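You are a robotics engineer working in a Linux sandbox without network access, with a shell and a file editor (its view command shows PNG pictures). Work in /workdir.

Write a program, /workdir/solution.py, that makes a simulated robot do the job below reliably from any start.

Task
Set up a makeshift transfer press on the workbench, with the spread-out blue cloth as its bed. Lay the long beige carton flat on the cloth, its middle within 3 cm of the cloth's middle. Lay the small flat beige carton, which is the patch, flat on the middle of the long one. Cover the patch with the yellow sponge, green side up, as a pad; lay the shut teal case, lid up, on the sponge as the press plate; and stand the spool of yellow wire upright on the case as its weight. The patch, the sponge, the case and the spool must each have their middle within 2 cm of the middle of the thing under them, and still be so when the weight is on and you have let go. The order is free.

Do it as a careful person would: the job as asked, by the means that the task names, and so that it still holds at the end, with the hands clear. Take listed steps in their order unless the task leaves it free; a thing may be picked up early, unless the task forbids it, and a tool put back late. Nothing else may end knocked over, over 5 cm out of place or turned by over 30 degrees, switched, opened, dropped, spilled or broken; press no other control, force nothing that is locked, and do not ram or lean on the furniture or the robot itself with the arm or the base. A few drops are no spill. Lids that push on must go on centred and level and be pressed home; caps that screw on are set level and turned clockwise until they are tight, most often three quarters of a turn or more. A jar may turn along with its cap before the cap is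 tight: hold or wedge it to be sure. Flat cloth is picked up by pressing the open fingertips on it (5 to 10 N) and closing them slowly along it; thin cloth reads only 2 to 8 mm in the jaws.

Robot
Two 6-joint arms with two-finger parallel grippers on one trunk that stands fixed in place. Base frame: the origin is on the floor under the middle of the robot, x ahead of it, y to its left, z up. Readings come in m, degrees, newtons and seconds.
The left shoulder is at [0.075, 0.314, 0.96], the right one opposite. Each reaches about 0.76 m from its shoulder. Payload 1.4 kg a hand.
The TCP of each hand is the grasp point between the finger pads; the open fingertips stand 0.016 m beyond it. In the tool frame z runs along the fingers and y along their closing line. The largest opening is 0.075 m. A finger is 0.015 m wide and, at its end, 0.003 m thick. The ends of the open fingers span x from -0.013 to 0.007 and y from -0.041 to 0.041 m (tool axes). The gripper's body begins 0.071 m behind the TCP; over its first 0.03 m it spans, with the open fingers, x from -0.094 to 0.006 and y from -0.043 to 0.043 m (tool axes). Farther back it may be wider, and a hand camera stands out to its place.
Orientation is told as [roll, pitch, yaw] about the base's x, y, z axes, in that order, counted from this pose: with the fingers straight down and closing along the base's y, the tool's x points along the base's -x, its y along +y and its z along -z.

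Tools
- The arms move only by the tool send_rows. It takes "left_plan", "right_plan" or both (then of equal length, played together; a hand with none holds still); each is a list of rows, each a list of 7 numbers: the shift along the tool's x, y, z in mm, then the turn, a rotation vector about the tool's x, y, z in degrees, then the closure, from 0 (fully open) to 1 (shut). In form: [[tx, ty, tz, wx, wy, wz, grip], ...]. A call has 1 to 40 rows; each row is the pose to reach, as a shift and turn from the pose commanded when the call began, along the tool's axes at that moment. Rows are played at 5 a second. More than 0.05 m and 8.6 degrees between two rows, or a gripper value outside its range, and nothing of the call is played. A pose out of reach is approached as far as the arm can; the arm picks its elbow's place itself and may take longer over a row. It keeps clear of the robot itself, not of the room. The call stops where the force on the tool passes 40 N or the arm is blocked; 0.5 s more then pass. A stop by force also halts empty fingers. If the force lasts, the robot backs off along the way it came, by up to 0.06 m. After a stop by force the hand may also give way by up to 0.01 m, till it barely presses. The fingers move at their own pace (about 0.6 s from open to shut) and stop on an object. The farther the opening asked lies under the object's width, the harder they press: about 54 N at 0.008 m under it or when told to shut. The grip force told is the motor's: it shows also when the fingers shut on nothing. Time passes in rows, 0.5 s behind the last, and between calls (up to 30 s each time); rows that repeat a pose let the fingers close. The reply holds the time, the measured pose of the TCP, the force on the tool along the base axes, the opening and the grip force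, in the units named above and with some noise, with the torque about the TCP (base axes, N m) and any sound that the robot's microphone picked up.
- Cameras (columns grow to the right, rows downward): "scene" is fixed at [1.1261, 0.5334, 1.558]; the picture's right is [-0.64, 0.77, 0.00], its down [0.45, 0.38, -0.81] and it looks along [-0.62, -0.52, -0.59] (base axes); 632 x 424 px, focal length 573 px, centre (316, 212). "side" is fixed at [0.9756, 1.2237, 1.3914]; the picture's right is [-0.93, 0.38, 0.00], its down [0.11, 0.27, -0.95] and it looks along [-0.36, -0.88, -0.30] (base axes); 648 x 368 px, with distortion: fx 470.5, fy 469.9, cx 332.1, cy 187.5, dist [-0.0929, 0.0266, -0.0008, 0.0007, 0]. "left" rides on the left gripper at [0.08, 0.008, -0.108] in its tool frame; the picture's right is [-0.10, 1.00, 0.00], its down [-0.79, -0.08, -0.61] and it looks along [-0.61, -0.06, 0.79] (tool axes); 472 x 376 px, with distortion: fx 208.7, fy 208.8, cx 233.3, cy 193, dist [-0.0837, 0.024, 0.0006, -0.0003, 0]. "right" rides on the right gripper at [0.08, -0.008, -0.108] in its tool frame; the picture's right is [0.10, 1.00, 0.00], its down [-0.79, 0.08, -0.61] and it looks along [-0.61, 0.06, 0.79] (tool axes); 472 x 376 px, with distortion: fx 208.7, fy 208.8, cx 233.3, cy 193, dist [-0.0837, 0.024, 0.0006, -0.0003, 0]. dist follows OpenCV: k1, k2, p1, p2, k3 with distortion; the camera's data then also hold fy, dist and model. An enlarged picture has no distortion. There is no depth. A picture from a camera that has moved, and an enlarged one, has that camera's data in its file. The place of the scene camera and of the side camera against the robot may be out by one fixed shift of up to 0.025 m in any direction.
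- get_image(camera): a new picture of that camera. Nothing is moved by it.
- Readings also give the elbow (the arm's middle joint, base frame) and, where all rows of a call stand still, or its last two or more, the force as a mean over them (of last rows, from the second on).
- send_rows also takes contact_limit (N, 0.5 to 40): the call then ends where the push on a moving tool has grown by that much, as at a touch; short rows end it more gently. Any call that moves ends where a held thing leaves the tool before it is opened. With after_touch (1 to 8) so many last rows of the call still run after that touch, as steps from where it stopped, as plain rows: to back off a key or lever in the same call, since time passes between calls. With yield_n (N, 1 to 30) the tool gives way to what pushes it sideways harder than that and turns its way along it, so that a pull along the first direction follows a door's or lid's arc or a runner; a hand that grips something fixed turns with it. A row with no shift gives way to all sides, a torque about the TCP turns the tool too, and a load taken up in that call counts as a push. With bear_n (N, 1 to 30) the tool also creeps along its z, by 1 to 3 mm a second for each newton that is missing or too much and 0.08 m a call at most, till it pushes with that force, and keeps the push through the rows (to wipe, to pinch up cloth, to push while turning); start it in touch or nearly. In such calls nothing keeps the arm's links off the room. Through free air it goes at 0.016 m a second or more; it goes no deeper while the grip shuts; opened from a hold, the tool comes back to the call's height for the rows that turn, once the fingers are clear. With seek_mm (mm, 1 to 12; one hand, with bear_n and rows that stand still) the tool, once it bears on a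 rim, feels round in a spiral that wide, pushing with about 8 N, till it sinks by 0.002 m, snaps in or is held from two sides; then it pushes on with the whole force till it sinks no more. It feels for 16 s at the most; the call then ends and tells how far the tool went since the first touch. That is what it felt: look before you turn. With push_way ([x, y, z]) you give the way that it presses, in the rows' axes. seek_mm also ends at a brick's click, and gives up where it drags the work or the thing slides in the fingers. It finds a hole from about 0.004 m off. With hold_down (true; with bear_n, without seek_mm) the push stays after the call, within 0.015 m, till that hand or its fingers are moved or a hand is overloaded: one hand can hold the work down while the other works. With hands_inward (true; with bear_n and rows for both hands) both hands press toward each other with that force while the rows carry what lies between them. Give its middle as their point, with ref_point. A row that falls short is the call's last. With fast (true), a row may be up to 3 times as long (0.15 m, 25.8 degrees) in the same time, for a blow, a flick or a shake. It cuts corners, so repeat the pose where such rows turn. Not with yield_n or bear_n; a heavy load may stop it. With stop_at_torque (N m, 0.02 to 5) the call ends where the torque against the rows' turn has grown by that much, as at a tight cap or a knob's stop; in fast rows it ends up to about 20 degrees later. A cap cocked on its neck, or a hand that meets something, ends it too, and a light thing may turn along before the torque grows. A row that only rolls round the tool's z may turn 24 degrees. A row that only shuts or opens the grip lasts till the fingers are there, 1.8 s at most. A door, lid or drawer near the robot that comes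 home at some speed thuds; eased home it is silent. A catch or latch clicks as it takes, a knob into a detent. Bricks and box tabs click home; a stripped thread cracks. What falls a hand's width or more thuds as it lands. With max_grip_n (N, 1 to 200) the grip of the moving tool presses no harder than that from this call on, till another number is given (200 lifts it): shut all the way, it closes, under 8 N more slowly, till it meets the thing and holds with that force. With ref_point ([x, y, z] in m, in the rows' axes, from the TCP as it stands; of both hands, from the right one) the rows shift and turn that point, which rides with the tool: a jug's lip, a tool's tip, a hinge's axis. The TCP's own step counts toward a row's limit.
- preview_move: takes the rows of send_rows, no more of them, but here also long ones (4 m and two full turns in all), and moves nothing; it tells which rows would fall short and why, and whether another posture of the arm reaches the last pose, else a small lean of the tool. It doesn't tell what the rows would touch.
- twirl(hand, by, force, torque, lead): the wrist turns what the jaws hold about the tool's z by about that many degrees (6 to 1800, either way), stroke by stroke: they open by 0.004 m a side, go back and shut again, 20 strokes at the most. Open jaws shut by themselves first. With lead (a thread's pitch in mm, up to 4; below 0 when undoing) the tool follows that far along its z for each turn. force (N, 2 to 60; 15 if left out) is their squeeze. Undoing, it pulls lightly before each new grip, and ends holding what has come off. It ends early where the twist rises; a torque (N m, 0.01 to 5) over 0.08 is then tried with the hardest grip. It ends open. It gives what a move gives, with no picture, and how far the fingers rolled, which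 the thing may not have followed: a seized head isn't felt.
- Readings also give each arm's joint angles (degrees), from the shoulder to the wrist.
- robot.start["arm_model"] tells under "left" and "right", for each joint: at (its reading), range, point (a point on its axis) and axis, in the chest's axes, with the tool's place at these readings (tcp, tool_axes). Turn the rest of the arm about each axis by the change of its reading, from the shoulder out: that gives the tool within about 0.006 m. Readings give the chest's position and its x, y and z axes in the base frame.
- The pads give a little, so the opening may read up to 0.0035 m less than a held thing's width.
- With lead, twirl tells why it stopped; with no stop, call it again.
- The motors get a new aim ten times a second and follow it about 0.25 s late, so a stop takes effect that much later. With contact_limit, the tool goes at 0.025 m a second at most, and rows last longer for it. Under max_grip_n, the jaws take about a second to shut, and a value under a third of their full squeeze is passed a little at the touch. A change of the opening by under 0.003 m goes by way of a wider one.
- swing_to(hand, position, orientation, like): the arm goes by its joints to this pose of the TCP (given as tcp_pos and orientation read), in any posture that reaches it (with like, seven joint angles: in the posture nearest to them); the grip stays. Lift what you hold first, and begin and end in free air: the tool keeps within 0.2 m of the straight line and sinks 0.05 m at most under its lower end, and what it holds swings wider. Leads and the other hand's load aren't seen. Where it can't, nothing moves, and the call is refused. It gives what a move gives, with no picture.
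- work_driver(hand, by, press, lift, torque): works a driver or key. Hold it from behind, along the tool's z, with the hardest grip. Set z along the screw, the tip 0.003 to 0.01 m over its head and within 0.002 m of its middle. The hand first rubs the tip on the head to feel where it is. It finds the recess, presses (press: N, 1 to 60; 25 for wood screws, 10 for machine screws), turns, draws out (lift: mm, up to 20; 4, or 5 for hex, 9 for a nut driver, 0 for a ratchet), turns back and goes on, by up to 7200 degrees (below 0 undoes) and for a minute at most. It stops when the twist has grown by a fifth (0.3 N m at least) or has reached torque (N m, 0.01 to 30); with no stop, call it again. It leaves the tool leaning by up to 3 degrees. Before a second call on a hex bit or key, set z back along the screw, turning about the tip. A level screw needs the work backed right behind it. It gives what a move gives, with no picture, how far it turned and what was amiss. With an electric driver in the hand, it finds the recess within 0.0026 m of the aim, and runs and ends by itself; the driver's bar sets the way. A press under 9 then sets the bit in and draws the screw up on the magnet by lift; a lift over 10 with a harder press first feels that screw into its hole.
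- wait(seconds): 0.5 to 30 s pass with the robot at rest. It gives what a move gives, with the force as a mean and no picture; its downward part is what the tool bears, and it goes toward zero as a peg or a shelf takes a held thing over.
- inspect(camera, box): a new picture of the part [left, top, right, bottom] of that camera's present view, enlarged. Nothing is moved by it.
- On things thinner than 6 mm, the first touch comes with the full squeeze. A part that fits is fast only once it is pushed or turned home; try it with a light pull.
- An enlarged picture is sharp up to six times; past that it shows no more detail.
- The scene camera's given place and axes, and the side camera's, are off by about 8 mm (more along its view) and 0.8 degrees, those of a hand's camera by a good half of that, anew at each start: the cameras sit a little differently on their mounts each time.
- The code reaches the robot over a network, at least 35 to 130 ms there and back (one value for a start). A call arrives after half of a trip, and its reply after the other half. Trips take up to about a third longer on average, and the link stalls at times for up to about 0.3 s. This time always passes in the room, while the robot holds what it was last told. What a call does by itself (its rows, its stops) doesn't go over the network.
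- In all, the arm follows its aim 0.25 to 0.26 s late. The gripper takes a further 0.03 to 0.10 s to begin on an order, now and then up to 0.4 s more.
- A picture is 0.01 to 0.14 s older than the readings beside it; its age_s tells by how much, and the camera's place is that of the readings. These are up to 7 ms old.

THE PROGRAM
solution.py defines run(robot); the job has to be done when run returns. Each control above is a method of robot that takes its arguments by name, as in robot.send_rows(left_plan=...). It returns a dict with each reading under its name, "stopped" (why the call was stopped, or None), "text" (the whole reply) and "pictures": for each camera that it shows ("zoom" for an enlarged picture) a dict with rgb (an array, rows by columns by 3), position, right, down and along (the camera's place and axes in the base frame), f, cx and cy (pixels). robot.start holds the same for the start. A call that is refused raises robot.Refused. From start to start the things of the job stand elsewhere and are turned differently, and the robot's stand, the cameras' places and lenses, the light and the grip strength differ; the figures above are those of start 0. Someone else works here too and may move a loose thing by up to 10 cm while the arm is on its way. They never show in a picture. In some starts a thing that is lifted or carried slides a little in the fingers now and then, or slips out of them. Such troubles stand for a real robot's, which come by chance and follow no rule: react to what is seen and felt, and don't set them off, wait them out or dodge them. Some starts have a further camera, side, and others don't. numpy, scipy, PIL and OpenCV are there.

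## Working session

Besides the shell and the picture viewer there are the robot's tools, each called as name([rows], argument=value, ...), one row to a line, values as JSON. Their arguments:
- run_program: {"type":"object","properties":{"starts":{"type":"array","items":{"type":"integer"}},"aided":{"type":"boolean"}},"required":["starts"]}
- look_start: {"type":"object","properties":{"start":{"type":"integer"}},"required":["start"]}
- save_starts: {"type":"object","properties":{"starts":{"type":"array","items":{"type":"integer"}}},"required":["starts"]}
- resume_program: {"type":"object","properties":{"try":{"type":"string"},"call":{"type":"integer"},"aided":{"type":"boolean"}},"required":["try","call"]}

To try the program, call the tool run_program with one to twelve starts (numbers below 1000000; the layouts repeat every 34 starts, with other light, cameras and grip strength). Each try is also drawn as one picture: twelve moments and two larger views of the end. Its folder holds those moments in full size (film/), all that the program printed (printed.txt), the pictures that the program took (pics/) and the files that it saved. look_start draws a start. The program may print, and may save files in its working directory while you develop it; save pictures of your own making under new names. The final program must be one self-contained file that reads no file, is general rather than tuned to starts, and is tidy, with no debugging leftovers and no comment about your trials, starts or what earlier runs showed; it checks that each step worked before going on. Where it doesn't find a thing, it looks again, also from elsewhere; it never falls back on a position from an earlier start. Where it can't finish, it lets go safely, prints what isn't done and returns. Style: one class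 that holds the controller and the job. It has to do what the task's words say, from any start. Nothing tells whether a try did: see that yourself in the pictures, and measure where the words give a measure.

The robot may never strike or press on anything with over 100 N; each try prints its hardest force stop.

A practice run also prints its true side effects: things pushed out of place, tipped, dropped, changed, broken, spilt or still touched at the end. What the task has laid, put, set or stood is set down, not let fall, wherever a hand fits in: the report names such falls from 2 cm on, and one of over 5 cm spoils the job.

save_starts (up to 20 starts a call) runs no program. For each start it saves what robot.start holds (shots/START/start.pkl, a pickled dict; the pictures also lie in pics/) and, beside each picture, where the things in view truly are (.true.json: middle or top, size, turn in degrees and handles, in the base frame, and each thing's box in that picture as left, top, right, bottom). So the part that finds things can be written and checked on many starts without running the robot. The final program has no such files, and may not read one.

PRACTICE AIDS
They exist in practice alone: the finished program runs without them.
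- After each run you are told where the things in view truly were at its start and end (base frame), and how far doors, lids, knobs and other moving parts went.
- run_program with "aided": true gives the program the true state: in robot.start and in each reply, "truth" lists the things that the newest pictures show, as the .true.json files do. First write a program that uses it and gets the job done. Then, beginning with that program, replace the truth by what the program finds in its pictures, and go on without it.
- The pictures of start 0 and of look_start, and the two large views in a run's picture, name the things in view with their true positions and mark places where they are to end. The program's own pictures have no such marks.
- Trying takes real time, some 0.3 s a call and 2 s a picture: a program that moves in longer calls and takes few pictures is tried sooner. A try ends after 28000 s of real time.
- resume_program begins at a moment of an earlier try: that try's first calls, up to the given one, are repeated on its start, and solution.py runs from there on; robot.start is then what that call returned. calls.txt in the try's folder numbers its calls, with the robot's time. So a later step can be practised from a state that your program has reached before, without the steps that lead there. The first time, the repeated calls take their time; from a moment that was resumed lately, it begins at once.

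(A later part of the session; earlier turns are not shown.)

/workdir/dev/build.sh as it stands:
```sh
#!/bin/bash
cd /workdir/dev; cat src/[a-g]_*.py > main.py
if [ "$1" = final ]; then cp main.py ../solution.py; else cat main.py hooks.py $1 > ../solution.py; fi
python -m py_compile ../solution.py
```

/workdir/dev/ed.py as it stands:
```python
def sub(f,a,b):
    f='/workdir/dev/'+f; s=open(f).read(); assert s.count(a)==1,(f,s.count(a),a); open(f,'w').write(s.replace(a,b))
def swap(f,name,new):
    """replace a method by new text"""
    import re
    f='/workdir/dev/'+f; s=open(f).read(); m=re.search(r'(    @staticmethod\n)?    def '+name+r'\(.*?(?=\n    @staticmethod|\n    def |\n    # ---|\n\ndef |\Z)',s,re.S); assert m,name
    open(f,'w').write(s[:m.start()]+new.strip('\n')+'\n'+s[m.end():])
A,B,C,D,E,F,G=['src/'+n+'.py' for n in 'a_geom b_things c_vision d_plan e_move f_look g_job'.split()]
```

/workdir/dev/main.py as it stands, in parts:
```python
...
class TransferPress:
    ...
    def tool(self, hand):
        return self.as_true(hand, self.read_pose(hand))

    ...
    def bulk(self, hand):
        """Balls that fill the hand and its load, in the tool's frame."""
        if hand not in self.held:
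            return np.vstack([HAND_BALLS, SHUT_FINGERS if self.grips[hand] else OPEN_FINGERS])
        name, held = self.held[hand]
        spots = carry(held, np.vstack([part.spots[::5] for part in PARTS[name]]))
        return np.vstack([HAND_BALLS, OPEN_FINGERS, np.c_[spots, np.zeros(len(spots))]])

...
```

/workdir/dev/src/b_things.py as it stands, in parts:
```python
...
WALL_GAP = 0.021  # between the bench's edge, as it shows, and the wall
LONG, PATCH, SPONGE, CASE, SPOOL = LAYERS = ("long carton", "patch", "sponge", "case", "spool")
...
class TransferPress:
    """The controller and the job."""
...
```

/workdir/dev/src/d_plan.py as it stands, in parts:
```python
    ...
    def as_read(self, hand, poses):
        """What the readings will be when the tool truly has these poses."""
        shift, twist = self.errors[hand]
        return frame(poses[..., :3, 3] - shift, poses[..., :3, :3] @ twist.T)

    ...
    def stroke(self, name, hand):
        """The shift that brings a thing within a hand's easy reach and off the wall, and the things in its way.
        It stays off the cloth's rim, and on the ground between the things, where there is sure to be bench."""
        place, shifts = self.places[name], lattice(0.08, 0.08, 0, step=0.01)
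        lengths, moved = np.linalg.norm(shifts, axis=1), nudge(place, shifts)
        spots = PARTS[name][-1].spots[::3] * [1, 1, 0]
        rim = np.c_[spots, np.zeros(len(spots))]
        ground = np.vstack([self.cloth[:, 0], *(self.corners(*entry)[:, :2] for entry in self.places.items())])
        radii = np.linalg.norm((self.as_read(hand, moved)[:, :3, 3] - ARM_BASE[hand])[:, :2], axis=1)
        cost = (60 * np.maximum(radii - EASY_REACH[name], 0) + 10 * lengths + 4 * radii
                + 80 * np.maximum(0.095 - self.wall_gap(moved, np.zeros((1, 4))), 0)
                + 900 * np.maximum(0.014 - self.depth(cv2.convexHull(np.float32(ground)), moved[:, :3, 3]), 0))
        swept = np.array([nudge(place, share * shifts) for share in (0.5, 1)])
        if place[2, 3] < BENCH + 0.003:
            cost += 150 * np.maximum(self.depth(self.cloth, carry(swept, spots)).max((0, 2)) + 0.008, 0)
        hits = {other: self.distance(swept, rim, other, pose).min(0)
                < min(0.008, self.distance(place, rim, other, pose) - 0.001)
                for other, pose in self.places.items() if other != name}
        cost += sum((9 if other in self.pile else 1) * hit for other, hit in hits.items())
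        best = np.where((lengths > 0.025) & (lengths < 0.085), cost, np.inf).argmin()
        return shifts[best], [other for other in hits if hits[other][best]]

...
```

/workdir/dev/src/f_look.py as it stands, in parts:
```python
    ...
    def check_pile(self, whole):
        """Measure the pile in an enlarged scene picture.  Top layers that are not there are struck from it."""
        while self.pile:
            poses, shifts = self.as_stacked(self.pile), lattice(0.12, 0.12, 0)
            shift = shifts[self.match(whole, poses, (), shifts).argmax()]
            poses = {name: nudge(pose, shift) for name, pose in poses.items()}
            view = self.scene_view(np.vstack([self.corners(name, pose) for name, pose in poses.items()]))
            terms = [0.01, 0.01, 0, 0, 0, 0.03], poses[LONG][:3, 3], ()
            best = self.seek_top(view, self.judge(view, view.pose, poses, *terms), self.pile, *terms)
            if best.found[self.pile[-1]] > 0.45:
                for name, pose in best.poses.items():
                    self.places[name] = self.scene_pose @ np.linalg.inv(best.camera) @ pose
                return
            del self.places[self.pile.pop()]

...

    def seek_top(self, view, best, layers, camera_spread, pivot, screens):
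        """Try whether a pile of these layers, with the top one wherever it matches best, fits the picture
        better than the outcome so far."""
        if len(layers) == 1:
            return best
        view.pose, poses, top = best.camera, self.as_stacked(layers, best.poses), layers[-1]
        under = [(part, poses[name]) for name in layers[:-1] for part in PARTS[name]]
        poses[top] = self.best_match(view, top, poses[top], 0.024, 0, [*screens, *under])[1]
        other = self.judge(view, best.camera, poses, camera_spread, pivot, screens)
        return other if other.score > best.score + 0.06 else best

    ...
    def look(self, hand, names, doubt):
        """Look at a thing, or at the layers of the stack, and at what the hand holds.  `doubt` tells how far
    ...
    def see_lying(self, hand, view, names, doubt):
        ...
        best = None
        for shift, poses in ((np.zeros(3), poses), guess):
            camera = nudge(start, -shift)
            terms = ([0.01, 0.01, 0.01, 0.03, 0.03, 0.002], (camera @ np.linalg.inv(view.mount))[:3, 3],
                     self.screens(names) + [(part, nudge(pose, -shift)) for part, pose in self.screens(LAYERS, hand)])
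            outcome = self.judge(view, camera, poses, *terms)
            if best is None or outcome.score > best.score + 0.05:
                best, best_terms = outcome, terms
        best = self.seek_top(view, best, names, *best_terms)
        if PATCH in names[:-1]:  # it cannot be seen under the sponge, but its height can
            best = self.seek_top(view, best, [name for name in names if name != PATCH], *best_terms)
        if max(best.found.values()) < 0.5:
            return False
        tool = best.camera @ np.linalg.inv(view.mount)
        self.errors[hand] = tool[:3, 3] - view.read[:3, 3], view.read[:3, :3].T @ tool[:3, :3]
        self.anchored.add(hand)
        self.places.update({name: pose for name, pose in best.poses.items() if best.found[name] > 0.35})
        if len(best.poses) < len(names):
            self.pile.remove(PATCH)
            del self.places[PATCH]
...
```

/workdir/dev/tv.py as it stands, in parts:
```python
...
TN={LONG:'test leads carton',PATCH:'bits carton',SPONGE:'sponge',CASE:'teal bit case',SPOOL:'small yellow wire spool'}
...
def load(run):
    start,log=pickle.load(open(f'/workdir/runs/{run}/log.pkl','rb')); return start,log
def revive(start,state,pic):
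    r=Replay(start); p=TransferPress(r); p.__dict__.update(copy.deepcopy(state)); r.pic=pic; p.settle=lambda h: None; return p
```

```bash
cd /workdir/dev; python - <<'E'
from ed import *
sub(D,"""        radii = np.linalg.norm((self.as_read(hand, moved)""","""        ground = np.vstack([ground, ground + np.outer(self.wall[3] - WALL_GAP - ground @ self.wall[:2], self.wall[:2])])
        radii = np.linalg.norm((self.as_read(hand, moved)""")
sub(D,"It stays off the cloth's rim, and on the ground between the things, where there is sure to be bench.","It stays off the cloth's rim, and between the things and the wall, where there is sure to be bench.")
E
./build.sh; python tp.py 10 4 30 22 | cut -c1-220
cat > t14.py <<'E'
# replay logged looks with the present code; errors of offsets against the long carton/patch (mm)
from tv import *
np.set_printoptions(precision=0)
errs=[]
for run in sorted(sum((glob.glob('/workdir/runs/'+a+'*') for a in sys.argv[1:]),[])):
    start,log=pickle.load(open(run+'/log.pkl','rb'))
    for kind,n,b,args,pic,truth,a in log:
        if kind!='look' or not truth: continue
        p=revive(start,b,pic); h,names=args[:2]; t=time.time()
        try: r=p.look(*args)
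        except Setback as e: r=str(e)
        t=time.time()-t; c=lambda k: np.array(truth[TN[k]]['centre'][:2]); o=''
        def offs(q):
            T={k:q.places[k] for k in names[1:] if k in q.places}; T.update({'H'+k:q.tool(h)@t for _,(k,t) in q.held.items()})
            return {k:((t[:2,3]-q.places[names[0]][:2,3])-(c(k.lstrip('H'))-c(names[0])))*1000 for k,t in T.items()} if names and names[0] in q.places else {}
        new,old=offs(p),offs(revive(start,a,pic))
        for k in new:
            errs.append((np.linalg.norm(new[k]),np.linalg.norm(old.get(k,0))))
            if max(errs[-1])>4.5: o+=f' {k} new{new[k]} old{old.get(k)}'
        if o or (names and r is not True) or t>12: print(run[-11:],n,names[-1:],r,f'{t:.0f}s',o,flush=True)
print(len(errs),np.percentile(errs,[50,90,99],axis=0).round(1).tolist())
E
(python t14.py 018_start3 018_start4 > a.txt &  python t14.py 018_start5 018_start6 > b.txt; wait); cat a.txt b.txt
```

```text
10 |long SLIDE(-8,1 t66 r57 o65)[patc] l49 o40|patc r38 o0|spon r42 o0|case l52 o0|spoo SLIDE(-7,-3 t78 r-69 o7) r56 o0 0.4
 4 |long l42 o0|patc l46 o0|spon r52 o0|case r38 o0|spoo SLIDE(-8,-2 t78 r-70 o7) r54 o0 0.3
30 |long l42 o0|patc r38 o0|spon r49 o0|case r38 o0|spoo SLIDE(-8,-1 t78 r-70 o7) r56 o0 0.3
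22 |long SLIDE(-6,6 t65 r-71 o64) l49 o50[case]|patc l49 o0|spon SLIDE(-2,5 t40 r-26 o0) r38 o0|case r32 o0|spoo r52 o0 0.5
018_start34 19 ['long carton'] True 3s 
018_start34 22 ['long carton'] True 0s 
018_start34 38 ['long carton'] True 0s 
018_start34 47 ['patch'] True 0s 
018_start34 50 ['patch'] True 0s 
018_start34 58 ['long carton'] True 0s 
018_start34 63 ['long carton'] True 0s 
018_start34 69 ['patch'] True 0s 
018_start34 85 ['sponge'] True 1s 
018_start34 89 ['sponge'] True 0s 
018_start34 100 ['spool'] True 0s 
018_start34 103 ['spool'] True 0s 
018_start34 121 ['spool'] True 0s 
018_start34 127 ['sponge'] True 0s 
018_start34 133 ['sponge'] True 0s 
018_start34 140 ['patch'] True 0s 
018_start34 144 ['patch'] True 0s 
018_start34 150 ['sponge'] the patch has slid out from under the sponge 0s 
018_start34 156 ['case'] True 0s 
018_start34 159 ['case'] True 0s 
018_start34 165 ['sponge'] the patch has slid out from under the sponge 0s  Hcase new[1. 3.] old[-0.  6.]
018_start34 169 ['sponge'] the patch has slid out from under the sponge 0s 
018_start34 176 ['case'] the patch has slid out from under the sponge 0s  sponge new[-1.  0.] old[-8. -1.] case new[1. 0.] old[-7. -1.]
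018_start34 183 ['spool'] True 0s 
018_start34 186 ['spool'] True 0s 
018_start34 194 ['case'] the patch has slid out from under the sponge 0s  sponge new[-1.  0.] old[-1. -5.] Hspool new[-3. -0.] old[-12. -14.]
018_start34 201 ['case'] the patch has slid out from under the sponge 0s  sponge new[-4. -6.] old[-0. -8.] case new[ 2. -3.] old[  1. -10.] Hspool new[-0. -5.] old[-11. -18.]
018_start34 210 ['spool'] True 0s  patch new[-46. -55.] old[-46. -55.] sponge new[  0. -11.] old[  0. -11.] case new[ -1. -12.] old[ -1. -12.] spool new[ -3. -16.] old[ -3. -16.]
018_start34 216 ['spool'] True 0s  patch new[-47. -54.] old[-47. -54.] sponge new[ -1. -10.] old[ -1. -10.] case new[ -1. -10.] old[ -1. -10.] spool new[ -3. -10.] old[ -3. -10.]
018_start34 220 ['spool'] True 0s  patch new[-47. -54.] old[-47. -54.] sponge new[ -1. -10.] old[ -1. -10.] case new[ -1. -10.] old[ -1. -10.] spool new[ -3. -10.] old[ -3. -10.]
018_start34 227 ['case'] True 0s  patch new[-44. -50.] old[-44. -50.] sponge new[ 5. -3.] old[ 5. -2.] case new[ 5. -3.] old[ 5. -2.]
018_start34 231 ['case'] True 0s  patch new[-44. -51.] old[-44. -51.] sponge new[ 3. -5.] old[ 3. -5.] case new[ 4. -5.] old[ 4. -5.] Hspool new[ 2. -4.] old[ 2. -4.]
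018_start34 240 ['spool'] True 0s  patch new[-44. -50.] old[-44. -50.] sponge new[ 3. -4.] old[ 3. -4.] case new[ 4. -4.] old[ 4. -4.]
018_start36 22 ['long carton'] True 3s 
018_start36 26 ['long carton'] True 0s 
018_start36 42 ['long carton'] True 0s 
018_start36 57 ['patch'] True 0s 
018_start36 63 ['patch'] True 0s 
018_start36 70 ['long carton'] True 1s 
018_start36 74 ['long carton'] True 0s 
018_start36 80 ['patch'] True 0s 
018_start36 87 ['sponge'] True 0s 
018_start36 90 ['sponge'] True 0s 
018_start36 100 ['sponge'] True 0s 
018_start36 103 ['sponge'] True 0s 
018_start36 109 ['patch'] True 0s 
018_start36 113 ['patch'] False 0s 
018_start36 121 ['sponge'] True 0s 
018_start36 127 ['case'] True 0s 
018_start36 130 ['case'] True 0s 
018_start36 138 ['sponge'] True 0s 
018_start36 142 ['sponge'] True 0s 
018_start36 148 ['case'] True 0s 
018_start36 154 ['spool'] True 0s 
018_start36 157 ['spool'] True 0s 
018_start36 164 ['case'] True 0s 
018_start36 168 ['case'] True 0s 
018_start36 174 ['spool'] True 0s 
018_start37 19 ['long carton'] True 3s 
018_start37 22 ['long carton'] True 0s 
018_start37 41 ['long carton'] True 0s 
018_start37 47 ['long carton'] True 0s 
018_start37 53 ['long carton'] True 0s 
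018_start37 69 ['long carton'] True 0s 
018_start37 77 ['patch'] True 0s 
018_start37 81 ['patch'] True 0s 
018_start37 88 ['long carton'] True 0s 
018_start37 92 ['long carton'] True 0s 
018_start37 98 ['patch'] True 0s 
018_start37 122 ['sponge'] True 1s 
018_start37 125 ['sponge'] True 0s 
018_start37 131 ['patch'] True 0s 
018_start37 136 ['patch'] False 0s 
018_start37 143 ['sponge'] True 0s 
018_start37 149 ['case'] True 0s 
018_start37 152 ['case'] True 0s 
018_start37 158 ['sponge'] True 0s 
018_start37 162 ['sponge'] True 0s 
018_start37 170 ['case'] True 0s 
018_start37 176 ['spool'] True 0s 
018_start37 179 ['spool'] True 0s 
018_start37 185 ['case'] True 0s 
018_start37 189 ['case'] True 0s 
018_start37 196 ['spool'] True 0s 
018_start43 20 ['long carton'] True 3s 
018_start43 23 ['long carton'] True 0s 
018_start43 42 ['long carton'] True 0s 
018_start43 51 ['patch'] True 0s 
018_start43 55 ['patch'] True 0s 
018_start43 65 ['long carton'] True 0s 
018_start43 70 ['long carton'] True 0s 
018_start43 76 ['patch'] True 0s 
018_start43 82 ['sponge'] True 0s 
018_start43 85 ['sponge'] True 0s 
018_start43 91 ['patch'] True 0s 
018_start43 95 ['patch'] False 0s 
018_start43 103 ['sponge'] True 0s 
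018_start43 109 ['case'] True 0s 
018_start43 112 ['case'] True 0s 
018_start43 118 ['sponge'] True 0s 
018_start43 122 ['sponge'] True 0s 
018_start43 129 ['case'] True 0s 
018_start43 137 ['spool'] True 0s 
018_start43 140 ['spool'] True 0s 
018_start43 150 ['spool'] True 0s 
018_start43 154 ['spool'] True 0s 
018_start43 160 ['case'] True 0s 
018_start43 164 ['case'] True 0s 
018_start43 170 ['spool'] True 0s 
018_start44 23 ['long carton'] True 3s 
018_start44 34 ['long carton'] True 2s 
018_start44 39 ['long carton'] True 0s 
018_start44 55 ['long carton'] True 1s 
018_start44 59 ['long carton'] True 0s 
018_start44 74 ['long carton'] True 0s 
018_start44 77 ['long carton'] True 0s 
018_start44 90 ['long carton'] True 0s 
018_start44 93 ['long carton'] True 0s 
134 [[1.5, 1.6], [10.2, 10.5], [71.4, 71.4]]
/018_start5 20 ['long carton'] True 3s 
/018_start5 23 ['long carton'] True 0s 
/018_start5 32 ['case'] True 0s 
/018_start5 35 ['case'] True 0s 
/018_start5 51 ['case'] True 0s 
/018_start5 56 ['long carton'] True 0s 
/018_start5 59 ['long carton'] True 0s 
/018_start5 78 ['long carton'] True 0s 
/018_start5 84 ['patch'] True 0s 
/018_start5 87 ['patch'] True 0s 
/018_start5 93 ['long carton'] True 0s 
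/018_start5 97 ['long carton'] True 0s 
/018_start5 105 ['patch'] True 0s 
/018_start5 129 ['sponge'] True 1s 
/018_start5 132 ['sponge'] True 0s 
/018_start5 138 ['patch'] True 0s  Hsponge new[ 6. -1.] old[ 5. -1.]
/018_start5 142 ['patch'] True 0s  patch new[-10. -21.] old[ 2. -0.]
/018_start5 149 ['sponge'] True 0s 
/018_start5 155 ['case'] True 0s 
/018_start5 158 ['case'] True 0s 
/018_start5 164 ['sponge'] True 0s 
/018_start5 171 ['sponge'] True 0s 
/018_start5 179 ['case'] True 0s 
/018_start5 185 ['spool'] True 0s 
/018_start5 188 ['spool'] True 0s 
/018_start5 197 ['case'] True 0s  Hspool new[ 6. -1.] old[ 5. -1.]
/018_start5 201 ['case'] True 0s 
/018_start5 208 ['spool'] True 0s 
018_start52 20 ['long carton'] True 3s 
018_start52 24 ['long carton'] True 0s 
018_start52 37 ['long carton'] True 1s 
018_start52 42 ['long carton'] True 0s 
018_start52 58 ['long carton'] True 1s 
018_start52 62 ['long carton'] True 0s 
018_start52 76 ['long carton'] True 0s 
018_start52 79 ['long carton'] True 0s 
018_start52 99 ['long carton'] True 0s 
018_start52 117 ['patch'] True 0s 
018_start52 121 ['patch'] True 0s 
018_start52 127 ['long carton'] True 0s  Hpatch new[4. 2.] old[4. 2.]
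018_start52 131 ['long carton'] True 0s 
018_start52 138 ['patch'] True 0s 
018_start52 145 ['sponge'] True 0s 
018_start52 149 ['sponge'] True 0s 
018_start52 159 ['sponge'] True 0s 
018_start52 162 ['sponge'] True 0s 
018_start52 168 ['patch'] True 0s 
018_start52 172 ['patch'] False 0s 
018_start52 178 ['sponge'] True 0s 
018_start52 184 ['case'] True 0s 
018_start52 188 ['case'] True 0s 
018_start52 195 ['sponge'] True 0s  Hcase new[2. 4.] old[16.  7.]
018_start52 199 ['sponge'] True 0s  Hcase new[15.  4.] old[13.  4.]
018_start52 205 ['case'] True 0s  case new[ 0. -0.] old[13.  4.]
018_start52 211 ['spool'] True 0s 
018_start52 217 ['spool'] True 0s 
018_start52 226 ['case'] True 0s 
018_start52 230 ['case'] True 0s 
018_start52 236 ['spool'] the patch has slid out from under the sponge 0s  sponge new[77. 83.] old[77. 82.] case new[ 86. 104.] old[ 86. 104.] spool new[810. 333.] old[810. 333.]
018_start54 22 ['case'] True 1s 
018_start54 25 ['case'] True 0s 
018_start54 43 ['case'] True 0s 
018_start54 54 ['long carton'] True 0s 
018_start54 57 ['long carton'] True 0s 
018_start54 75 ['long carton'] True 0s 
018_start54 83 ['long carton'] True 0s 
018_start54 86 ['long carton'] True 0s 
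018_start54 104 ['long carton'] True 0s 
018_start54 110 ['patch'] True 0s 
018_start54 113 ['patch'] True 0s 
018_start54 120 ['long carton'] True 1s 
018_start54 126 ['long carton'] True 0s 
018_start54 133 ['patch'] True 0s 
018_start54 159 ['sponge'] True 1s 
018_start54 162 ['sponge'] True 0s 
018_start54 168 ['patch'] True 0s 
018_start54 172 ['patch'] False 0s 
018_start54 179 ['sponge'] True 0s 
018_start54 185 ['case'] True 0s 
018_start54 189 ['case'] True 0s 
018_start54 202 ['case'] True 0s 
018_start54 205 ['case'] True 0s 
018_start54 213 ['sponge'] True 0s 
018_start54 217 ['sponge'] True 0s 
018_start54 224 ['case'] True 0s 
018_start54 231 ['spool'] True 0s 
018_start54 234 ['spool'] True 0s 
018_start54 246 ['spool'] True 0s 
018_start54 249 ['spool'] True 0s 
018_start54 263 ['spool'] True 0s 
018_start54 266 ['spool'] True 0s 
018_start54 280 ['spool'] True 0s 
018_start54 284 ['spool'] True 0s 
018_start56 17 ['long carton'] True 3s 
018_start56 22 ['long carton'] True 0s 
018_start56 31 ['case'] True 0s 
018_start56 34 ['case'] True 0s 
018_start56 51 ['case'] True 0s 
018_start56 56 ['long carton'] True 0s 
018_start56 60 ['long carton'] True 0s 
018_start56 80 ['long carton'] True 0s 
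018_start56 86 ['patch'] True 0s 
018_start56 89 ['patch'] True 0s 
018_start56 95 ['long carton'] True 0s 
018_start56 100 ['long carton'] True 0s 
018_start56 106 ['patch'] True 0s 
018_start56 122 ['sponge'] True 1s 
018_start56 125 ['sponge'] True 0s 
018_start56 136 ['sponge'] True 0s 
018_start56 139 ['sponge'] True 0s 
018_start56 145 ['patch'] True 0s  Hsponge new[ 7. -1.] old[ 7. -1.]
018_start56 149 ['patch'] False 0s 
018_start56 155 ['sponge'] True 0s 
018_start56 161 ['case'] True 0s 
018_start56 164 ['case'] True 0s 
018_start56 170 ['sponge'] True 0s  Hcase new[ 4. -1.] old[ 4. -1.]
018_start56 174 ['sponge'] True 0s 
018_start56 182 ['case'] True 0s 
018_start56 188 ['spool'] True 0s 
018_start56 191 ['spool'] True 0s 
018_start56 197 ['case'] True 0s  Hspool new[ 7. -1.] old[ 7. -1.]
018_start56 201 ['case'] True 0s 
018_start56 208 ['spool'] True 0s 
018_start60 16 ['long carton'] True 3s 
018_start60 23 ['long carton'] True 0s 
018_start60 45 ['long carton'] True 0s 
018_start60 57 ['patch'] True 0s 
018_start60 60 ['patch'] True 0s 
018_start60 71 ['patch'] True 0s 
018_start60 74 ['patch'] True 0s 
018_start60 85 ['patch'] True 0s 
018_start60 89 ['patch'] True 0s 
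018_start60 100 ['patch'] True 0s 
018_start60 103 ['patch'] True 0s 
018_start60 115 ['patch'] True 0s 
018_start60 121 ['patch'] True 0s 
018_start60 132 ['patch'] True 0s 
018_start60 135 ['patch'] True 0s 
018_start63 23 ['long carton'] True 3s 
018_start63 27 ['long carton'] True 0s 
018_start63 41 ['long carton'] True 1s 
018_start63 44 ['long carton'] True 0s 
018_start63 58 ['long carton'] True 1s 
018_start63 63 ['long carton'] True 0s 
018_start63 87 ['long carton'] True 0s 
018_start63 96 ['patch'] True 0s 
018_start63 99 ['patch'] True 0s 
018_start63 106 ['long carton'] True 1s 
018_start63 111 ['long carton'] True 0s 
018_start63 120 ['patch'] True 0s 
018_start63 144 ['sponge'] True 1s 
018_start63 147 ['sponge'] True 0s 
018_start63 154 ['patch'] True 0s 
018_start63 159 ['patch'] False 0s 
018_start63 165 ['sponge'] True 0s 
018_start63 171 ['case'] True 0s 
018_start63 174 ['case'] True 0s 
018_start63 180 ['sponge'] True 0s 
018_start63 184 ['sponge'] the patch has slid out from under the sponge 0s  sponge new[ 8. -0.] old[-1. -0.]
018_start63 190 ['case'] True 0s 
018_start63 196 ['spool'] True 0s 
018_start63 200 ['spool'] True 0s 
018_start63 207 ['case'] True 0s  Hspool new[-4. -3.] old[-3. -2.]
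018_start63 212 ['case'] True 0s  Hspool new[-4. -2.] old[-4. -2.]
018_start63 220 ['spool'] True 0s 
018_start64 20 ['long carton'] True 3s 
018_start64 23 ['long carton'] True 0s 
018_start64 41 ['long carton'] True 0s 
018_start64 65 ['patch'] True 1s 
018_start64 68 ['patch'] True 0s 
018_start64 87 ['patch'] True 0s 
018_start64 90 ['patch'] False 0s 
018_start64 103 ['patch'] True 1s 
018_start64 106 ['patch'] True 0s 
018_start64 112 ['long carton'] True 1s 
018_start64 116 ['long carton'] True 0s 
018_start64 125 ['patch'] True 0s 
018_start64 132 ['sponge'] True 0s 
018_start64 135 ['sponge'] True 0s 
018_start64 142 ['patch'] True 0s  Hsponge new[-8. -2.] old[-8. -2.]
018_start64 146 ['patch'] True 0s 
018_start64 153 ['sponge'] True 0s 
018_start64 159 ['case'] True 0s 
018_start64 163 ['case'] True 0s 
018_start64 170 ['sponge'] True 0s 
018_start64 174 ['sponge'] True 0s 
018_start64 180 ['case'] True 0s 
018_start64 187 ['spool'] True 0s 
018_start64 190 ['spool'] True 0s 
018_start64 203 ['spool'] True 0s 
018_start64 206 ['spool'] True 0s 
018_start64 213 ['case'] True 1s  Hspool new[-6. -0.] old[-5. -0.]
018_start64 217 ['case'] True 0s  Hspool new[-1. -0.] old[7. 3.]
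018_start64 224 ['spool'] True 0s 
166 [[1.3, 1.3], [4.0, 4.0], [120.7, 120.5]]
```

```bash
cd /workdir/dev; python - <<'E'
from ed import *
sub(F,"""        best = self.seek_top(view, best, names, *best_terms)
        if PATCH in names[:-1]:  # it cannot be seen under the sponge, but its height can
            best = self.seek_top(view, best, [name for name in names if name != PATCH], *best_terms)
""","""        if hand not in self.held:
            best = self.seek_top(view, best, names, *best_terms)
            if PATCH in names[:-1]:  # it cannot be seen under the sponge, but its height can
                best = self.seek_top(view, best, [name for name in names if name != PATCH], *best_terms)
""")
sub('t14.py',"(names and r is not True)","(names and (isinstance(r,str) or not r and not b['held']))")
sub('t14.py',"errs=[]\n","""errs=[]; M=[]; _j=TransferPress.judge; S=[]
def j(p,*a): r=_j(p,*a); S.append((len(r.poses),round(float(r.score),2))); return r
TransferPress.judge=j
""")
sub('t14.py',"t=time.time()\n","t=time.time(); S.clear()\n")
sub('t14.py',"        if o or","        if len(S)==4: M.append(round(S[3][1]-max(s for _,s in S[:3]),2))\n        if len(S)>2 and S[2][1]>max(S[0][1],S[1][1])+.03: o+=f' top {S}'\n        if 'start34' in run and n>150: continue\n        if o or")
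open('t14.py','a').write("print('no-patch margins',sorted(M)[::-1])\n")
E
./build.sh; (python t14.py 018_start3 018_start4 017_start1 017_start4 > a.txt &  python t14.py 018_start5 018_start6 > b.txt; wait); cat a.txt b.txt | cut -c1-260
```

```text
/017_start1 101 ['patch'] True 0s  Hsponge new[-5. -4.] old[-4. -3.]
/017_start4 67 ['patch'] False 0s 
/017_start4 83 ['long carton'] True 1s  Hpatch new[-3.  3.] old[-5.  5.]
/017_start4 111 ['patch'] True 0s  Hsponge new[-6. -2.] old[-6. -3.]
018_start34 150 ['sponge'] the patch has slid out from under the sponge 0s  top [(3, 0.94), (3, 1.02), (3, 1.35), (2, 1.82)]
018_start37 196 ['spool'] True 0s  top [(5, 1.74), (5, 1.74), (5, 1.78), (4, 1.17)]
198 [[1.3, 1.4], [10.2, 10.3], [71.4, 71.4]]
no-patch margins [0.68, 0.47, 0.0, 0.0, -0.02, -0.03, -0.23, -0.27, -0.36, -0.36, -0.36, -0.37, -0.38, -0.39, -0.41, -0.45, -0.53, -0.61, -0.64, -0.69, -0.97]
/018_start5 138 ['patch'] True 0s  Hsponge new[ 6. -1.] old[ 5. -1.]
/018_start5 197 ['case'] True 0s  Hspool new[ 6. -1.] old[ 5. -1.]
018_start52 127 ['long carton'] True 1s  Hpatch new[4. 2.] old[4. 2.]
018_start52 195 ['sponge'] True 0s  Hcase new[2. 4.] old[16.  7.]
018_start52 199 ['sponge'] True 0s  Hcase new[15.  4.] old[13.  4.]
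018_start52 205 ['case'] True 0s  case new[ 0. -0.] old[13.  4.] top [(4, 1.57), (4, 1.56), (4, 1.73), (3, 1.09)]
018_start52 236 ['spool'] the patch has slid out from under the sponge 0s  sponge new[77. 83.] old[77. 82.] case new[ 86. 104.] old[ 86. 104.] spool new[810. 333.] old[810. 333.]
018_start56 145 ['patch'] True 0s  Hsponge new[ 7. -1.] old[ 7. -1.]
018_start56 170 ['sponge'] True 0s  Hcase new[ 4. -1.] old[ 4. -1.]
018_start56 197 ['case'] True 0s  Hspool new[ 7. -1.] old[ 7. -1.]
018_start63 207 ['case'] True 0s  Hspool new[-4. -3.] old[-3. -2.]
018_start63 212 ['case'] True 0s  Hspool new[-4. -2.] old[-4. -2.]
018_start64 90 ['patch'] False 0s 
018_start64 142 ['patch'] True 0s  Hsponge new[-8. -2.] old[-8. -2.]
018_start64 213 ['case'] True 0s  Hspool new[-6. -0.] old[-5. -0.]
018_start64 217 ['case'] True 0s  Hspool new[-1. -0.] old[7. 3.]
167 [[1.3, 1.3], [3.9, 4.0], [120.4, 120.3]]
no-patch margins [0.08, -0.01, -0.09, -0.16, -0.18, -0.32, -0.36, -0.37, -0.38, -0.4, -0.45, -0.54, -0.57, -0.63, -0.64, -0.83, -1.01]
```

```bash
cd /workdir/dev; python - <<'E'
from ed import *
sub(F,"def seek_top(self, view, best, layers, camera_spread, pivot, screens):","def seek_top(self, view, best, layers, margin, camera_spread, pivot, screens):")
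sub(F,"better than the outcome so far.","better by a margin than the outcome so far.")
sub(F,"other.score > best.score + 0.06","other.score > best.score + margin")
sub(F,"self.pile, *terms)","self.pile, 0.06, *terms)")
sub(F,"best, names, *best_terms)","best, names, 0.06, *best_terms)")
sub(F,"if name != PATCH], *best_terms)","if name != PATCH], 0.2, *best_terms)")
E
./build.sh; cat summ.py | head -30
```

```text
import pickle,json,glob,numpy as np
from PIL import Image, ImageDraw
for s in range(40):
    d=pickle.load(open(f'shots/{s}/start.pkl','rb'))
    T={}
    for f in glob.glob(f'shots/{s}/pics/*.true.json'):
        for t in json.load(open(f))['things']: T[t['name']]=t
    sc=d['pictures']['scene']
    print(s, list(d['pictures']), 'L',d['left_tcp_pos'],'R',d['right_tcp_pos'],'chest',d['chest position'],'cam',sc['position'],sc['rgb'].shape,sc['f'], sc.get('dist'))
    for n in sorted(T):
        t=T[n]
        print('    ',n,t['centre'],t.get('size'),t.get('yaw'),t.get('top_z'),t.get('foot_top_z'))
for k in range(0,40,10):
  for half in range(1):
    M=Image.new('RGB',(660*3,440*4))
    for i in range(10):
        d=pickle.load(open(f'shots/{k+i}/start.pkl','rb'))
        im=Image.fromarray(d['pictures']['scene']['rgb']); ImageDraw.Draw(im).text((5,5),str(k+i),fill=(255,0,0))
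        M.paste(im,((i%3)*660,(i//3)*440))
    M.save(f'dev/m{k}.png')
```

run_program(starts=[34,54,60,44,52,10,88,49,50,55,62,41], aided=true)

```text
start 34: the program ran to its end; ended at 341 s after 207 calls; force stops 0; side effects: none; picture: runs/030_start34/film.png
truly, at the start (base frame, m): test leads carton middle [0.544, 0.354, 0.908], turned 135.0 degrees; microfibre cloth middle [0.526, 0.004, 0.903], its own corners [[0.762, 0.021, 0.903], [0.515, 0.231, 0.904], [0.301, -0.011, 0.903], [0.547, -0.22, 0.905]], 100% lying open; bits carton middle [0.378, 0.233, 0.906], turned 50.0 degrees; sponge middle [0.788, -0.185, 0.916]; teal bit case middle [0.327, 0.122, 0.908], turned 135.0 degrees; small yellow wire spool middle [0.672, -0.164, 0.92], turned -128.0 degrees; bit case lid middle [0.327, 0.122, 0.921], turned 135.0 degrees
truly, at the end (base frame, m): test leads carton middle [0.527, 0.016, 0.913], turned 56.0 degrees; microfibre cloth middle [0.528, 0.003, 0.903], its own corners [[0.764, 0.019, 0.903], [0.517, 0.229, 0.904], [0.303, -0.011, 0.903], [0.548, -0.221, 0.905]], 100% lying open; bits carton middle [0.525, 0.015, 0.927], turned 56.0 degrees; sponge middle [0.523, 0.017, 0.948]; teal bit case middle [0.526, 0.015, 0.972], turned 124.0 degrees; small yellow wire spool middle [0.526, 0.017, 1.01], turned -76.0 degrees; bit case lid middle [0.526, 0.015, 0.985], turned 124.0 degrees
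truly, parts that move: right steel bench drawer slides from 0 (shut) to 415 (open) mm: 0 at the start, 0 to 0 on the way, 0 at the end
The press is set up.

start 54: the program ran to its end; ended at 368 s after 237 calls; force stops 0; side effects: none; picture: runs/030_start54/film.png
truly, at the start (base frame, m): test leads carton middle [0.732, 0.137, 0.908], turned 90.0 degrees; microfibre cloth middle [0.574, -0.069, 0.903], its own corners [[0.754, -0.224, 0.903], [0.727, 0.099, 0.904], [0.405, 0.079, 0.903], [0.431, -0.243, 0.905]], 100% lying open; bits carton middle [0.725, 0.192, 0.906], turned -85.0 degrees; sponge middle [0.487, -0.31, 0.916]; teal bit case middle [0.522, 0.155, 0.908], turned 90.0 degrees; small yellow wire spool middle [0.735, -0.413, 0.92], turned 179.0 degrees; bit case lid middle [0.522, 0.155, 0.921], turned 90.0 degrees
truly, at the end (base frame, m): test leads carton middle [0.576, -0.063, 0.913], turned 65.0 degrees; microfibre cloth middle [0.575, -0.069, 0.903], its own corners [[0.754, -0.224, 0.903], [0.728, 0.099, 0.904], [0.407, 0.08, 0.903], [0.431, -0.243, 0.905]], 100% lying open; bits carton middle [0.574, -0.065, 0.927], turned -115.0 degrees; sponge middle [0.576, -0.064, 0.948]; teal bit case middle [0.573, -0.066, 0.972], turned 54.0 degrees; small yellow wire spool middle [0.574, -0.065, 1.01], turned -127.0 degrees; bit case lid middle [0.573, -0.066, 0.985], turned 54.0 degrees
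truly, parts that move: right steel bench drawer slides from 0 (shut) to 415 (open) mm: 0 at the start, 0 to 0 on the way, 0 at the end
Looking again: the spool slipped out of the fingers
The press is set up.

start 60: the program ran to its end; ended at 266 s after 162 calls; force stops 0; side effects: none; picture: runs/030_start60/film.png
truly, at the start (base frame, m): test leads carton middle [0.743, 0.038, 0.908], turned 90.0 degrees; microfibre cloth middle [0.474, -0.169, 0.903], its own corners [[0.654, -0.324, 0.903], [0.627, -0.001, 0.904], [0.305, -0.021, 0.903], [0.331, -0.343, 0.905]], 100% lying open; bits carton middle [0.629, 0.037, 0.906], turned 179.0 degrees; sponge middle [0.358, -0.431, 0.916]; teal bit case middle [0.45, 0.055, 0.908], turned 90.0 degrees; small yellow wire spool middle [0.691, -0.368, 0.92], turned -149.0 degrees; bit case lid middle [0.45, 0.055, 0.921], turned 90.0 degrees
truly, at the end (base frame, m): test leads carton middle [0.473, -0.169, 0.913], turned 40.0 degrees; microfibre cloth middle [0.474, -0.169, 0.903], its own corners [[0.654, -0.324, 0.903], [0.627, -0.001, 0.904], [0.305, -0.021, 0.903], [0.331, -0.343, 0.905]], 100% lying open; bits carton middle [0.473, -0.169, 0.927], turned 107.0 degrees; sponge middle [0.474, -0.166, 0.948]; teal bit case middle [0.477, -0.166, 0.972], turned 107.0 degrees; small yellow wire spool middle [0.481, -0.164, 1.01], turned -127.0 degrees; bit case lid middle [0.477, -0.166, 0.985], turned 107.0 degrees
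truly, parts that move: right steel bench drawer slides from 0 (shut) to 415 (open) mm: 0 at the start, 0 to 0 on the way, 0 at the end
The press is set up.

start 44: the program ran to its end; ended at 376 s after 230 calls; force stops 0; side effects: none; picture: runs/030_start44/film.png
truly, at the start (base frame, m): test leads carton middle [0.825, 0.184, 0.908], turned 90.0 degrees; microfibre cloth middle [0.574, -0.069, 0.903], its own corners [[0.754, -0.224, 0.903], [0.727, 0.099, 0.904], [0.405, 0.079, 0.903], [0.431, -0.243, 0.905]], 100% lying open; bits carton middle [0.683, 0.195, 0.906], turned 78.0 degrees; sponge middle [0.515, -0.321, 0.916]; teal bit case middle [0.576, 0.155, 0.908], turned 90.0 degrees; small yellow wire spool middle [0.82, -0.225, 0.92], turned -174.0 degrees; bit case lid middle [0.576, 0.155, 0.921], turned 90.0 degrees
truly, at the end (base frame, m): test leads carton middle [0.567, -0.054, 0.913], turned 55.0 degrees; microfibre cloth middle [0.574, -0.069, 0.903], its own corners [[0.753, -0.223, 0.903], [0.727, 0.099, 0.904], [0.405, 0.079, 0.903], [0.431, -0.243, 0.905]], 100% lying open; bits carton middle [0.568, -0.053, 0.927], turned 29.0 degrees; sponge middle [0.569, -0.049, 0.948]; teal bit case middle [0.567, -0.051, 0.972], turned 55.0 degrees; small yellow wire spool middle [0.566, -0.048, 1.01], turned -142.0 degrees; bit case lid middle [0.567, -0.051, 0.985], turned 55.0 degrees
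truly, parts that move: right steel bench drawer slides from 0 (shut) to 415 (open) mm: 0 at the start, 0 to 0 on the way, 0 at the end
The press is set up.

start 52: the program ran to its end; ended at 309 s after 187 calls; force stops 0; side effects: none; picture: runs/030_start52/film.png
truly, at the start (base frame, m): test leads carton middle [0.818, 0.137, 0.908], turned 90.0 degrees; microfibre cloth middle [0.524, -0.119, 0.903], its own corners [[0.704, -0.274, 0.903], [0.677, 0.049, 0.904], [0.355, 0.029, 0.903], [0.381, -0.293, 0.905]], 100% lying open; bits carton middle [0.596, 0.093, 0.906], turned -142.0 degrees; sponge middle [0.579, -0.439, 0.916]; teal bit case middle [0.485, 0.105, 0.908], turned 90.0 degrees; small yellow wire spool middle [0.711, -0.432, 0.92], turned 88.0 degrees; bit case lid middle [0.485, 0.105, 0.921], turned 90.0 degrees
truly, at the end (base frame, m): test leads carton middle [0.527, -0.124, 0.913], turned 49.0 degrees; microfibre cloth middle [0.524, -0.119, 0.903], its own corners [[0.704, -0.274, 0.903], [0.677, 0.049, 0.904], [0.355, 0.029, 0.903], [0.381, -0.293, 0.905]], 100% lying open; bits carton middle [0.527, -0.126, 0.927], turned -157.0 degrees; sponge middle [0.528, -0.125, 0.948]; teal bit case middle [0.528, -0.128, 0.972], turned 110.0 degrees; small yellow wire spool middle [0.524, -0.125, 1.01], turned 125.0 degrees; bit case lid middle [0.528, -0.128, 0.985], turned 110.0 degrees
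truly, parts that move: right steel bench drawer slides from 0 (shut) to 415 (open) mm: 0 at the start, 0 to 0 on the way, 0 at the end
The press is set up.

start 10: the program ran to its end; ended at 377 s after 223 calls; force stops 0; side effects: none; picture: runs/030_start10/film.png
truly, at the start (base frame, m): test leads carton middle [0.825, 0.184, 0.908], turned 90.0 degrees; microfibre cloth middle [0.574, -0.069, 0.903], its own corners [[0.754, -0.224, 0.903], [0.727, 0.099, 0.904], [0.405, 0.079, 0.903], [0.431, -0.243, 0.905]], 100% lying open; bits carton middle [0.683, 0.195, 0.906], turned 78.0 degrees; sponge middle [0.515, -0.321, 0.916]; teal bit case middle [0.576, 0.155, 0.908], turned 90.0 degrees; small yellow wire spool middle [0.82, -0.225, 0.92], turned -174.0 degrees; bit case lid middle [0.576, 0.155, 0.921], turned 90.0 degrees
truly, at the end (base frame, m): test leads carton middle [0.584, -0.065, 0.913], turned 55.0 degrees; microfibre cloth middle [0.574, -0.069, 0.903], its own corners [[0.754, -0.224, 0.903], [0.727, 0.099, 0.904], [0.405, 0.077, 0.903], [0.431, -0.243, 0.905]], 100% lying open; bits carton middle [0.583, -0.066, 0.927], turned 25.0 degrees; sponge middle [0.585, -0.065, 0.948]; teal bit case middle [0.592, -0.07, 0.972], turned 54.0 degrees; small yellow wire spool middle [0.586, -0.067, 1.01], turned -150.0 degrees; bit case lid middle [0.592, -0.07, 0.985], turned 54.0 degrees
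truly, parts that move: right steel bench drawer slides from 0 (shut) to 415 (open) mm: 0 at the start, 0 to 0 on the way, 0 at the end
The press is set up.

start 88: the program ran to its end; ended at 317 s after 187 calls; force stops 0; side effects: none; picture: runs/030_start88/film.png
truly, at the start (base frame, m): test leads carton middle [0.732, 0.137, 0.908], turned 90.0 degrees; microfibre cloth middle [0.574, -0.069, 0.903], its own corners [[0.754, -0.224, 0.903], [0.727, 0.099, 0.904], [0.405, 0.079, 0.903], [0.431, -0.243, 0.905]], 100% lying open; bits carton middle [0.725, 0.192, 0.906], turned -85.0 degrees; sponge middle [0.487, -0.31, 0.916]; teal bit case middle [0.522, 0.155, 0.908], turned 90.0 degrees; small yellow wire spool middle [0.735, -0.413, 0.92], turned 179.0 degrees; bit case lid middle [0.522, 0.155, 0.921], turned 90.0 degrees
truly, at the end (base frame, m): test leads carton middle [0.579, -0.068, 0.913], turned 53.0 degrees; microfibre cloth middle [0.574, -0.069, 0.903], its own corners [[0.754, -0.224, 0.903], [0.727, 0.099, 0.904], [0.405, 0.079, 0.903], [0.431, -0.243, 0.905]], 100% lying open; bits carton middle [0.577, -0.075, 0.927], turned -125.0 degrees; sponge middle [0.579, -0.071, 0.948]; teal bit case middle [0.578, -0.078, 0.972], turned 55.0 degrees; small yellow wire spool middle [0.577, -0.076, 1.01], turned -127.0 degrees; bit case lid middle [0.578, -0.078, 0.985], turned 55.0 degrees
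truly, parts that move: right steel bench drawer slides from 0 (shut) to 415 (open) mm: 0 at the start, 0 to 0 on the way, 0 at the end
The press is set up.

start 49: the program ran to its end; ended at 1485 s after 490 calls; force stops 0; side effects: none; picture: runs/030_start49/film.png
truly, at the start (base frame, m): test leads carton middle [0.806, 0.189, 0.908], turned 90.0 degrees; microfibre cloth middle [0.524, -0.069, 0.903], its own corners [[0.704, -0.224, 0.903], [0.677, 0.099, 0.904], [0.355, 0.079, 0.903], [0.381, -0.243, 0.905]], 100% lying open; bits carton middle [0.57, 0.187, 0.906], turned -77.0 degrees; sponge middle [0.445, -0.384, 0.916]; teal bit case middle [0.497, 0.155, 0.908], turned 90.0 degrees; small yellow wire spool middle [0.647, -0.394, 0.92], turned -23.0 degrees; bit case lid middle [0.497, 0.155, 0.921], turned 90.0 degrees
truly, at the end (base frame, m): test leads carton middle [0.806, 0.189, 0.908], turned 90.0 degrees; microfibre cloth middle [0.524, -0.069, 0.903], its own corners [[0.704, -0.224, 0.903], [0.677, 0.099, 0.904], [0.355, 0.079, 0.903], [0.381, -0.243, 0.905]], 100% lying open; bits carton middle [0.461, 0.161, 0.906], turned -25.0 degrees; sponge middle [0.445, -0.384, 0.916]; teal bit case middle [0.403, 0.151, 0.908], turned 92.0 degrees; small yellow wire spool middle [0.647, -0.394, 0.92], turned -23.0 degrees; bit case lid middle [0.403, 0.151, 0.921], turned 92.0 degrees
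truly, parts that move: right steel bench drawer slides from 0 (shut) to 415 (open) mm: 0 at the start, 0 to 0 on the way, 0 at the end
Looking again: the long carton is not where it was
Looking again: the long carton is not where it was
Looking again: the long carton lies otherwise than thought
Looking again: the long carton lies otherwise than thought
Looking again: the long carton is not where it was
Looking again: the long carton lies otherwise than thought
Looking again: the long carton lies otherwise than thought
Looking again: the long carton is not where it was
Looking again: the case is not where it was
Looking again: the case is not where it was
Looking again: the fingers did not get a good hold of the long carton
Looking again: the fingers did not get a good hold of the long carton
Looking again: the fingers did not get a good hold of the long carton
Looking again: the patch is not where it was
Looking again: the fingers did not get a good hold of the patch
Looking again: the long carton lies otherwise than thought
Looking again: the fingers did not get a good hold of the patch
Looking again: the fingers did not get a good hold of the patch
Looking again: the case is not where it was
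Looking again: the fingers did not get a good hold of the patch
Looking again: the long carton is not where it was
Looking again: the long carton lies otherwise than thought
Not done, since time and again the long carton lies otherwise than thought. Not in place: long carton, patch, sponge, case, spool.

start 50: the program ran to its end; ended at 239 s after 155 calls; force stops 0; side effects: sponge tipped; picture: runs/030_start50/film.png
truly, at the start (base frame, m): test leads carton middle [0.646, 0.146, 0.908], turned 90.0 degrees; microfibre cloth middle [0.474, -0.069, 0.903], its own corners [[0.654, -0.224, 0.903], [0.627, 0.099, 0.904], [0.305, 0.079, 0.903], [0.331, -0.243, 0.905]], 100% lying open; bits carton middle [0.507, 0.185, 0.906], turned 156.0 degrees; sponge middle [0.495, -0.405, 0.916]; teal bit case middle [0.39, 0.155, 0.908], turned 90.0 degrees; small yellow wire spool middle [0.467, -0.283, 0.92], turned 125.0 degrees; bit case lid middle [0.39, 0.155, 0.921], turned 90.0 degrees; right steel bench drawer middle [0.721, 0.016, 0.778], slid to 0.0 (shut 0.0, open 0.415)
truly, at the end (base frame, m): test leads carton middle [0.476, -0.063, 0.913], turned 50.0 degrees; microfibre cloth middle [0.475, -0.069, 0.903], its own corners [[0.654, -0.224, 0.903], [0.628, 0.099, 0.904], [0.305, 0.079, 0.903], [0.331, -0.243, 0.905]], 100% lying open; bits carton middle [0.473, -0.062, 0.927], turned 140.0 degrees; sponge middle [0.481, -0.365, 0.933]; teal bit case middle [0.39, 0.155, 0.908], turned 90.0 degrees; small yellow wire spool middle [0.467, -0.283, 0.92], turned 125.0 degrees; bit case lid middle [0.39, 0.155, 0.921], turned 90.0 degrees
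truly, parts that move: right steel bench drawer slides from 0 (shut) to 415 (open) mm: 0 at the start, 0 to 0 on the way, 0 at the end
Looking again: the sponge is not where it was
Not done, since the sponge was not found. Not in place: sponge, case, spool.

start 55: the program ran to its end; ended at 287 s after 173 calls; force stops 0; side effects: none; picture: runs/030_start55/film.png
truly, at the start (base frame, m): test leads carton middle [0.594, 0.397, 0.908], turned 135.0 degrees; microfibre cloth middle [0.526, 0.004, 0.903], its own corners [[0.762, 0.021, 0.903], [0.515, 0.231, 0.904], [0.301, -0.011, 0.903], [0.547, -0.22, 0.905]], 100% lying open; bits carton middle [0.421, 0.181, 0.906], turned 166.0 degrees; sponge middle [0.684, -0.276, 0.916]; teal bit case middle [0.337, 0.132, 0.908], turned 135.0 degrees; small yellow wire spool middle [0.789, -0.139, 0.92], turned -108.0 degrees; bit case lid middle [0.337, 0.132, 0.921], turned 135.0 degrees; right steel bench drawer middle [0.64, 0.238, 0.778], slid to 0.0 (shut 0.0, open 0.415)
truly, at the end (base frame, m): test leads carton middle [0.532, 0.006, 0.913], turned 55.0 degrees; microfibre cloth middle [0.526, 0.004, 0.903], its own corners [[0.762, 0.021, 0.903], [0.515, 0.231, 0.904], [0.301, -0.011, 0.903], [0.547, -0.22, 0.905]], 100% lying open; bits carton middle [0.528, 0.006, 0.927], turned 145.0 degrees; sponge middle [0.527, 0.009, 0.948]; teal bit case middle [0.527, 0.005, 0.972], turned 122.0 degrees; small yellow wire spool middle [0.524, 0.005, 1.01], turned -94.0 degrees; bit case lid middle [0.527, 0.005, 0.985], turned 122.0 degrees; right steel bench drawer middle [0.64, 0.238, 0.778], slid to 0.0 (shut 0.0, open 0.415)
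truly, parts that move: right steel bench drawer slides from 0 (shut) to 415 (open) mm: 0 at the start, 0 to 0 on the way, 0 at the end; parts scale tare button slides from 0 (shut) to 2 (open) mm: -0 at the start, -0 to -0 on the way, -0 at the end
The press is set up.

start 62: the program ran to its end; ended at 290 s after 182 calls; force stops 0; side effects: none; picture: runs/030_start62/film.png
truly, at the start (base frame, m): test leads carton middle [0.705, 0.157, 0.908], turned 90.0 degrees; microfibre cloth middle [0.524, -0.069, 0.903], its own corners [[0.704, -0.224, 0.903], [0.677, 0.099, 0.904], [0.355, 0.079, 0.903], [0.381, -0.243, 0.905]], 100% lying open; bits carton middle [0.571, 0.162, 0.906], turned -25.0 degrees; sponge middle [0.572, -0.295, 0.916]; teal bit case middle [0.497, 0.155, 0.908], turned 90.0 degrees; small yellow wire spool middle [0.788, -0.322, 0.92], turned -158.0 degrees; bit case lid middle [0.497, 0.155, 0.921], turned 90.0 degrees
truly, at the end (base frame, m): test leads carton middle [0.527, -0.061, 0.913], turned 51.0 degrees; microfibre cloth middle [0.524, -0.069, 0.903], its own corners [[0.704, -0.224, 0.903], [0.677, 0.099, 0.904], [0.355, 0.079, 0.903], [0.381, -0.243, 0.905]], 100% lying open; bits carton middle [0.526, -0.061, 0.927], turned -39.0 degrees; sponge middle [0.529, -0.059, 0.948]; teal bit case middle [0.53, -0.06, 0.972], turned 52.0 degrees; small yellow wire spool middle [0.53, -0.058, 1.01], turned -123.0 degrees; bit case lid middle [0.53, -0.06, 0.985], turned 52.0 degrees
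truly, parts that move: right steel bench drawer slides from 0 (shut) to 415 (open) mm: 0 at the start, 0 to 0 on the way, 0 at the end
The press is set up.

start 41: the program ran to its end; ended at 271 s after 163 calls; force stops 0; side effects: none; picture: runs/030_start41/film.png
truly, at the start (base frame, m): test leads carton middle [0.667, 0.19, 0.908], turned 90.0 degrees; microfibre cloth middle [0.524, -0.069, 0.903], its own corners [[0.704, -0.224, 0.903], [0.677, 0.099, 0.904], [0.355, 0.079, 0.903], [0.381, -0.243, 0.905]], 100% lying open; bits carton middle [0.5, 0.195, 0.906], turned 152.0 degrees; sponge middle [0.576, -0.392, 0.916]; teal bit case middle [0.427, 0.155, 0.908], turned 90.0 degrees; small yellow wire spool middle [0.649, -0.3, 0.92], turned -113.0 degrees; bit case lid middle [0.427, 0.155, 0.921], turned 90.0 degrees
truly, at the end (base frame, m): test leads carton middle [0.523, -0.067, 0.913], turned 54.0 degrees; microfibre cloth middle [0.524, -0.069, 0.903], its own corners [[0.704, -0.224, 0.903], [0.677, 0.099, 0.904], [0.355, 0.079, 0.903], [0.381, -0.243, 0.905]], 100% lying open; bits carton middle [0.521, -0.066, 0.927], turned 143.0 degrees; sponge middle [0.523, -0.064, 0.948]; teal bit case middle [0.522, -0.069, 0.972], turned 53.0 degrees; small yellow wire spool middle [0.523, -0.065, 1.01], turned -85.0 degrees; bit case lid middle [0.522, -0.069, 0.985], turned 53.0 degrees
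truly, parts that move: right steel bench drawer slides from 0 (shut) to 415 (open) mm: 0 at the start, 0 to 0 on the way, 0 at the end
The press is set up.
```

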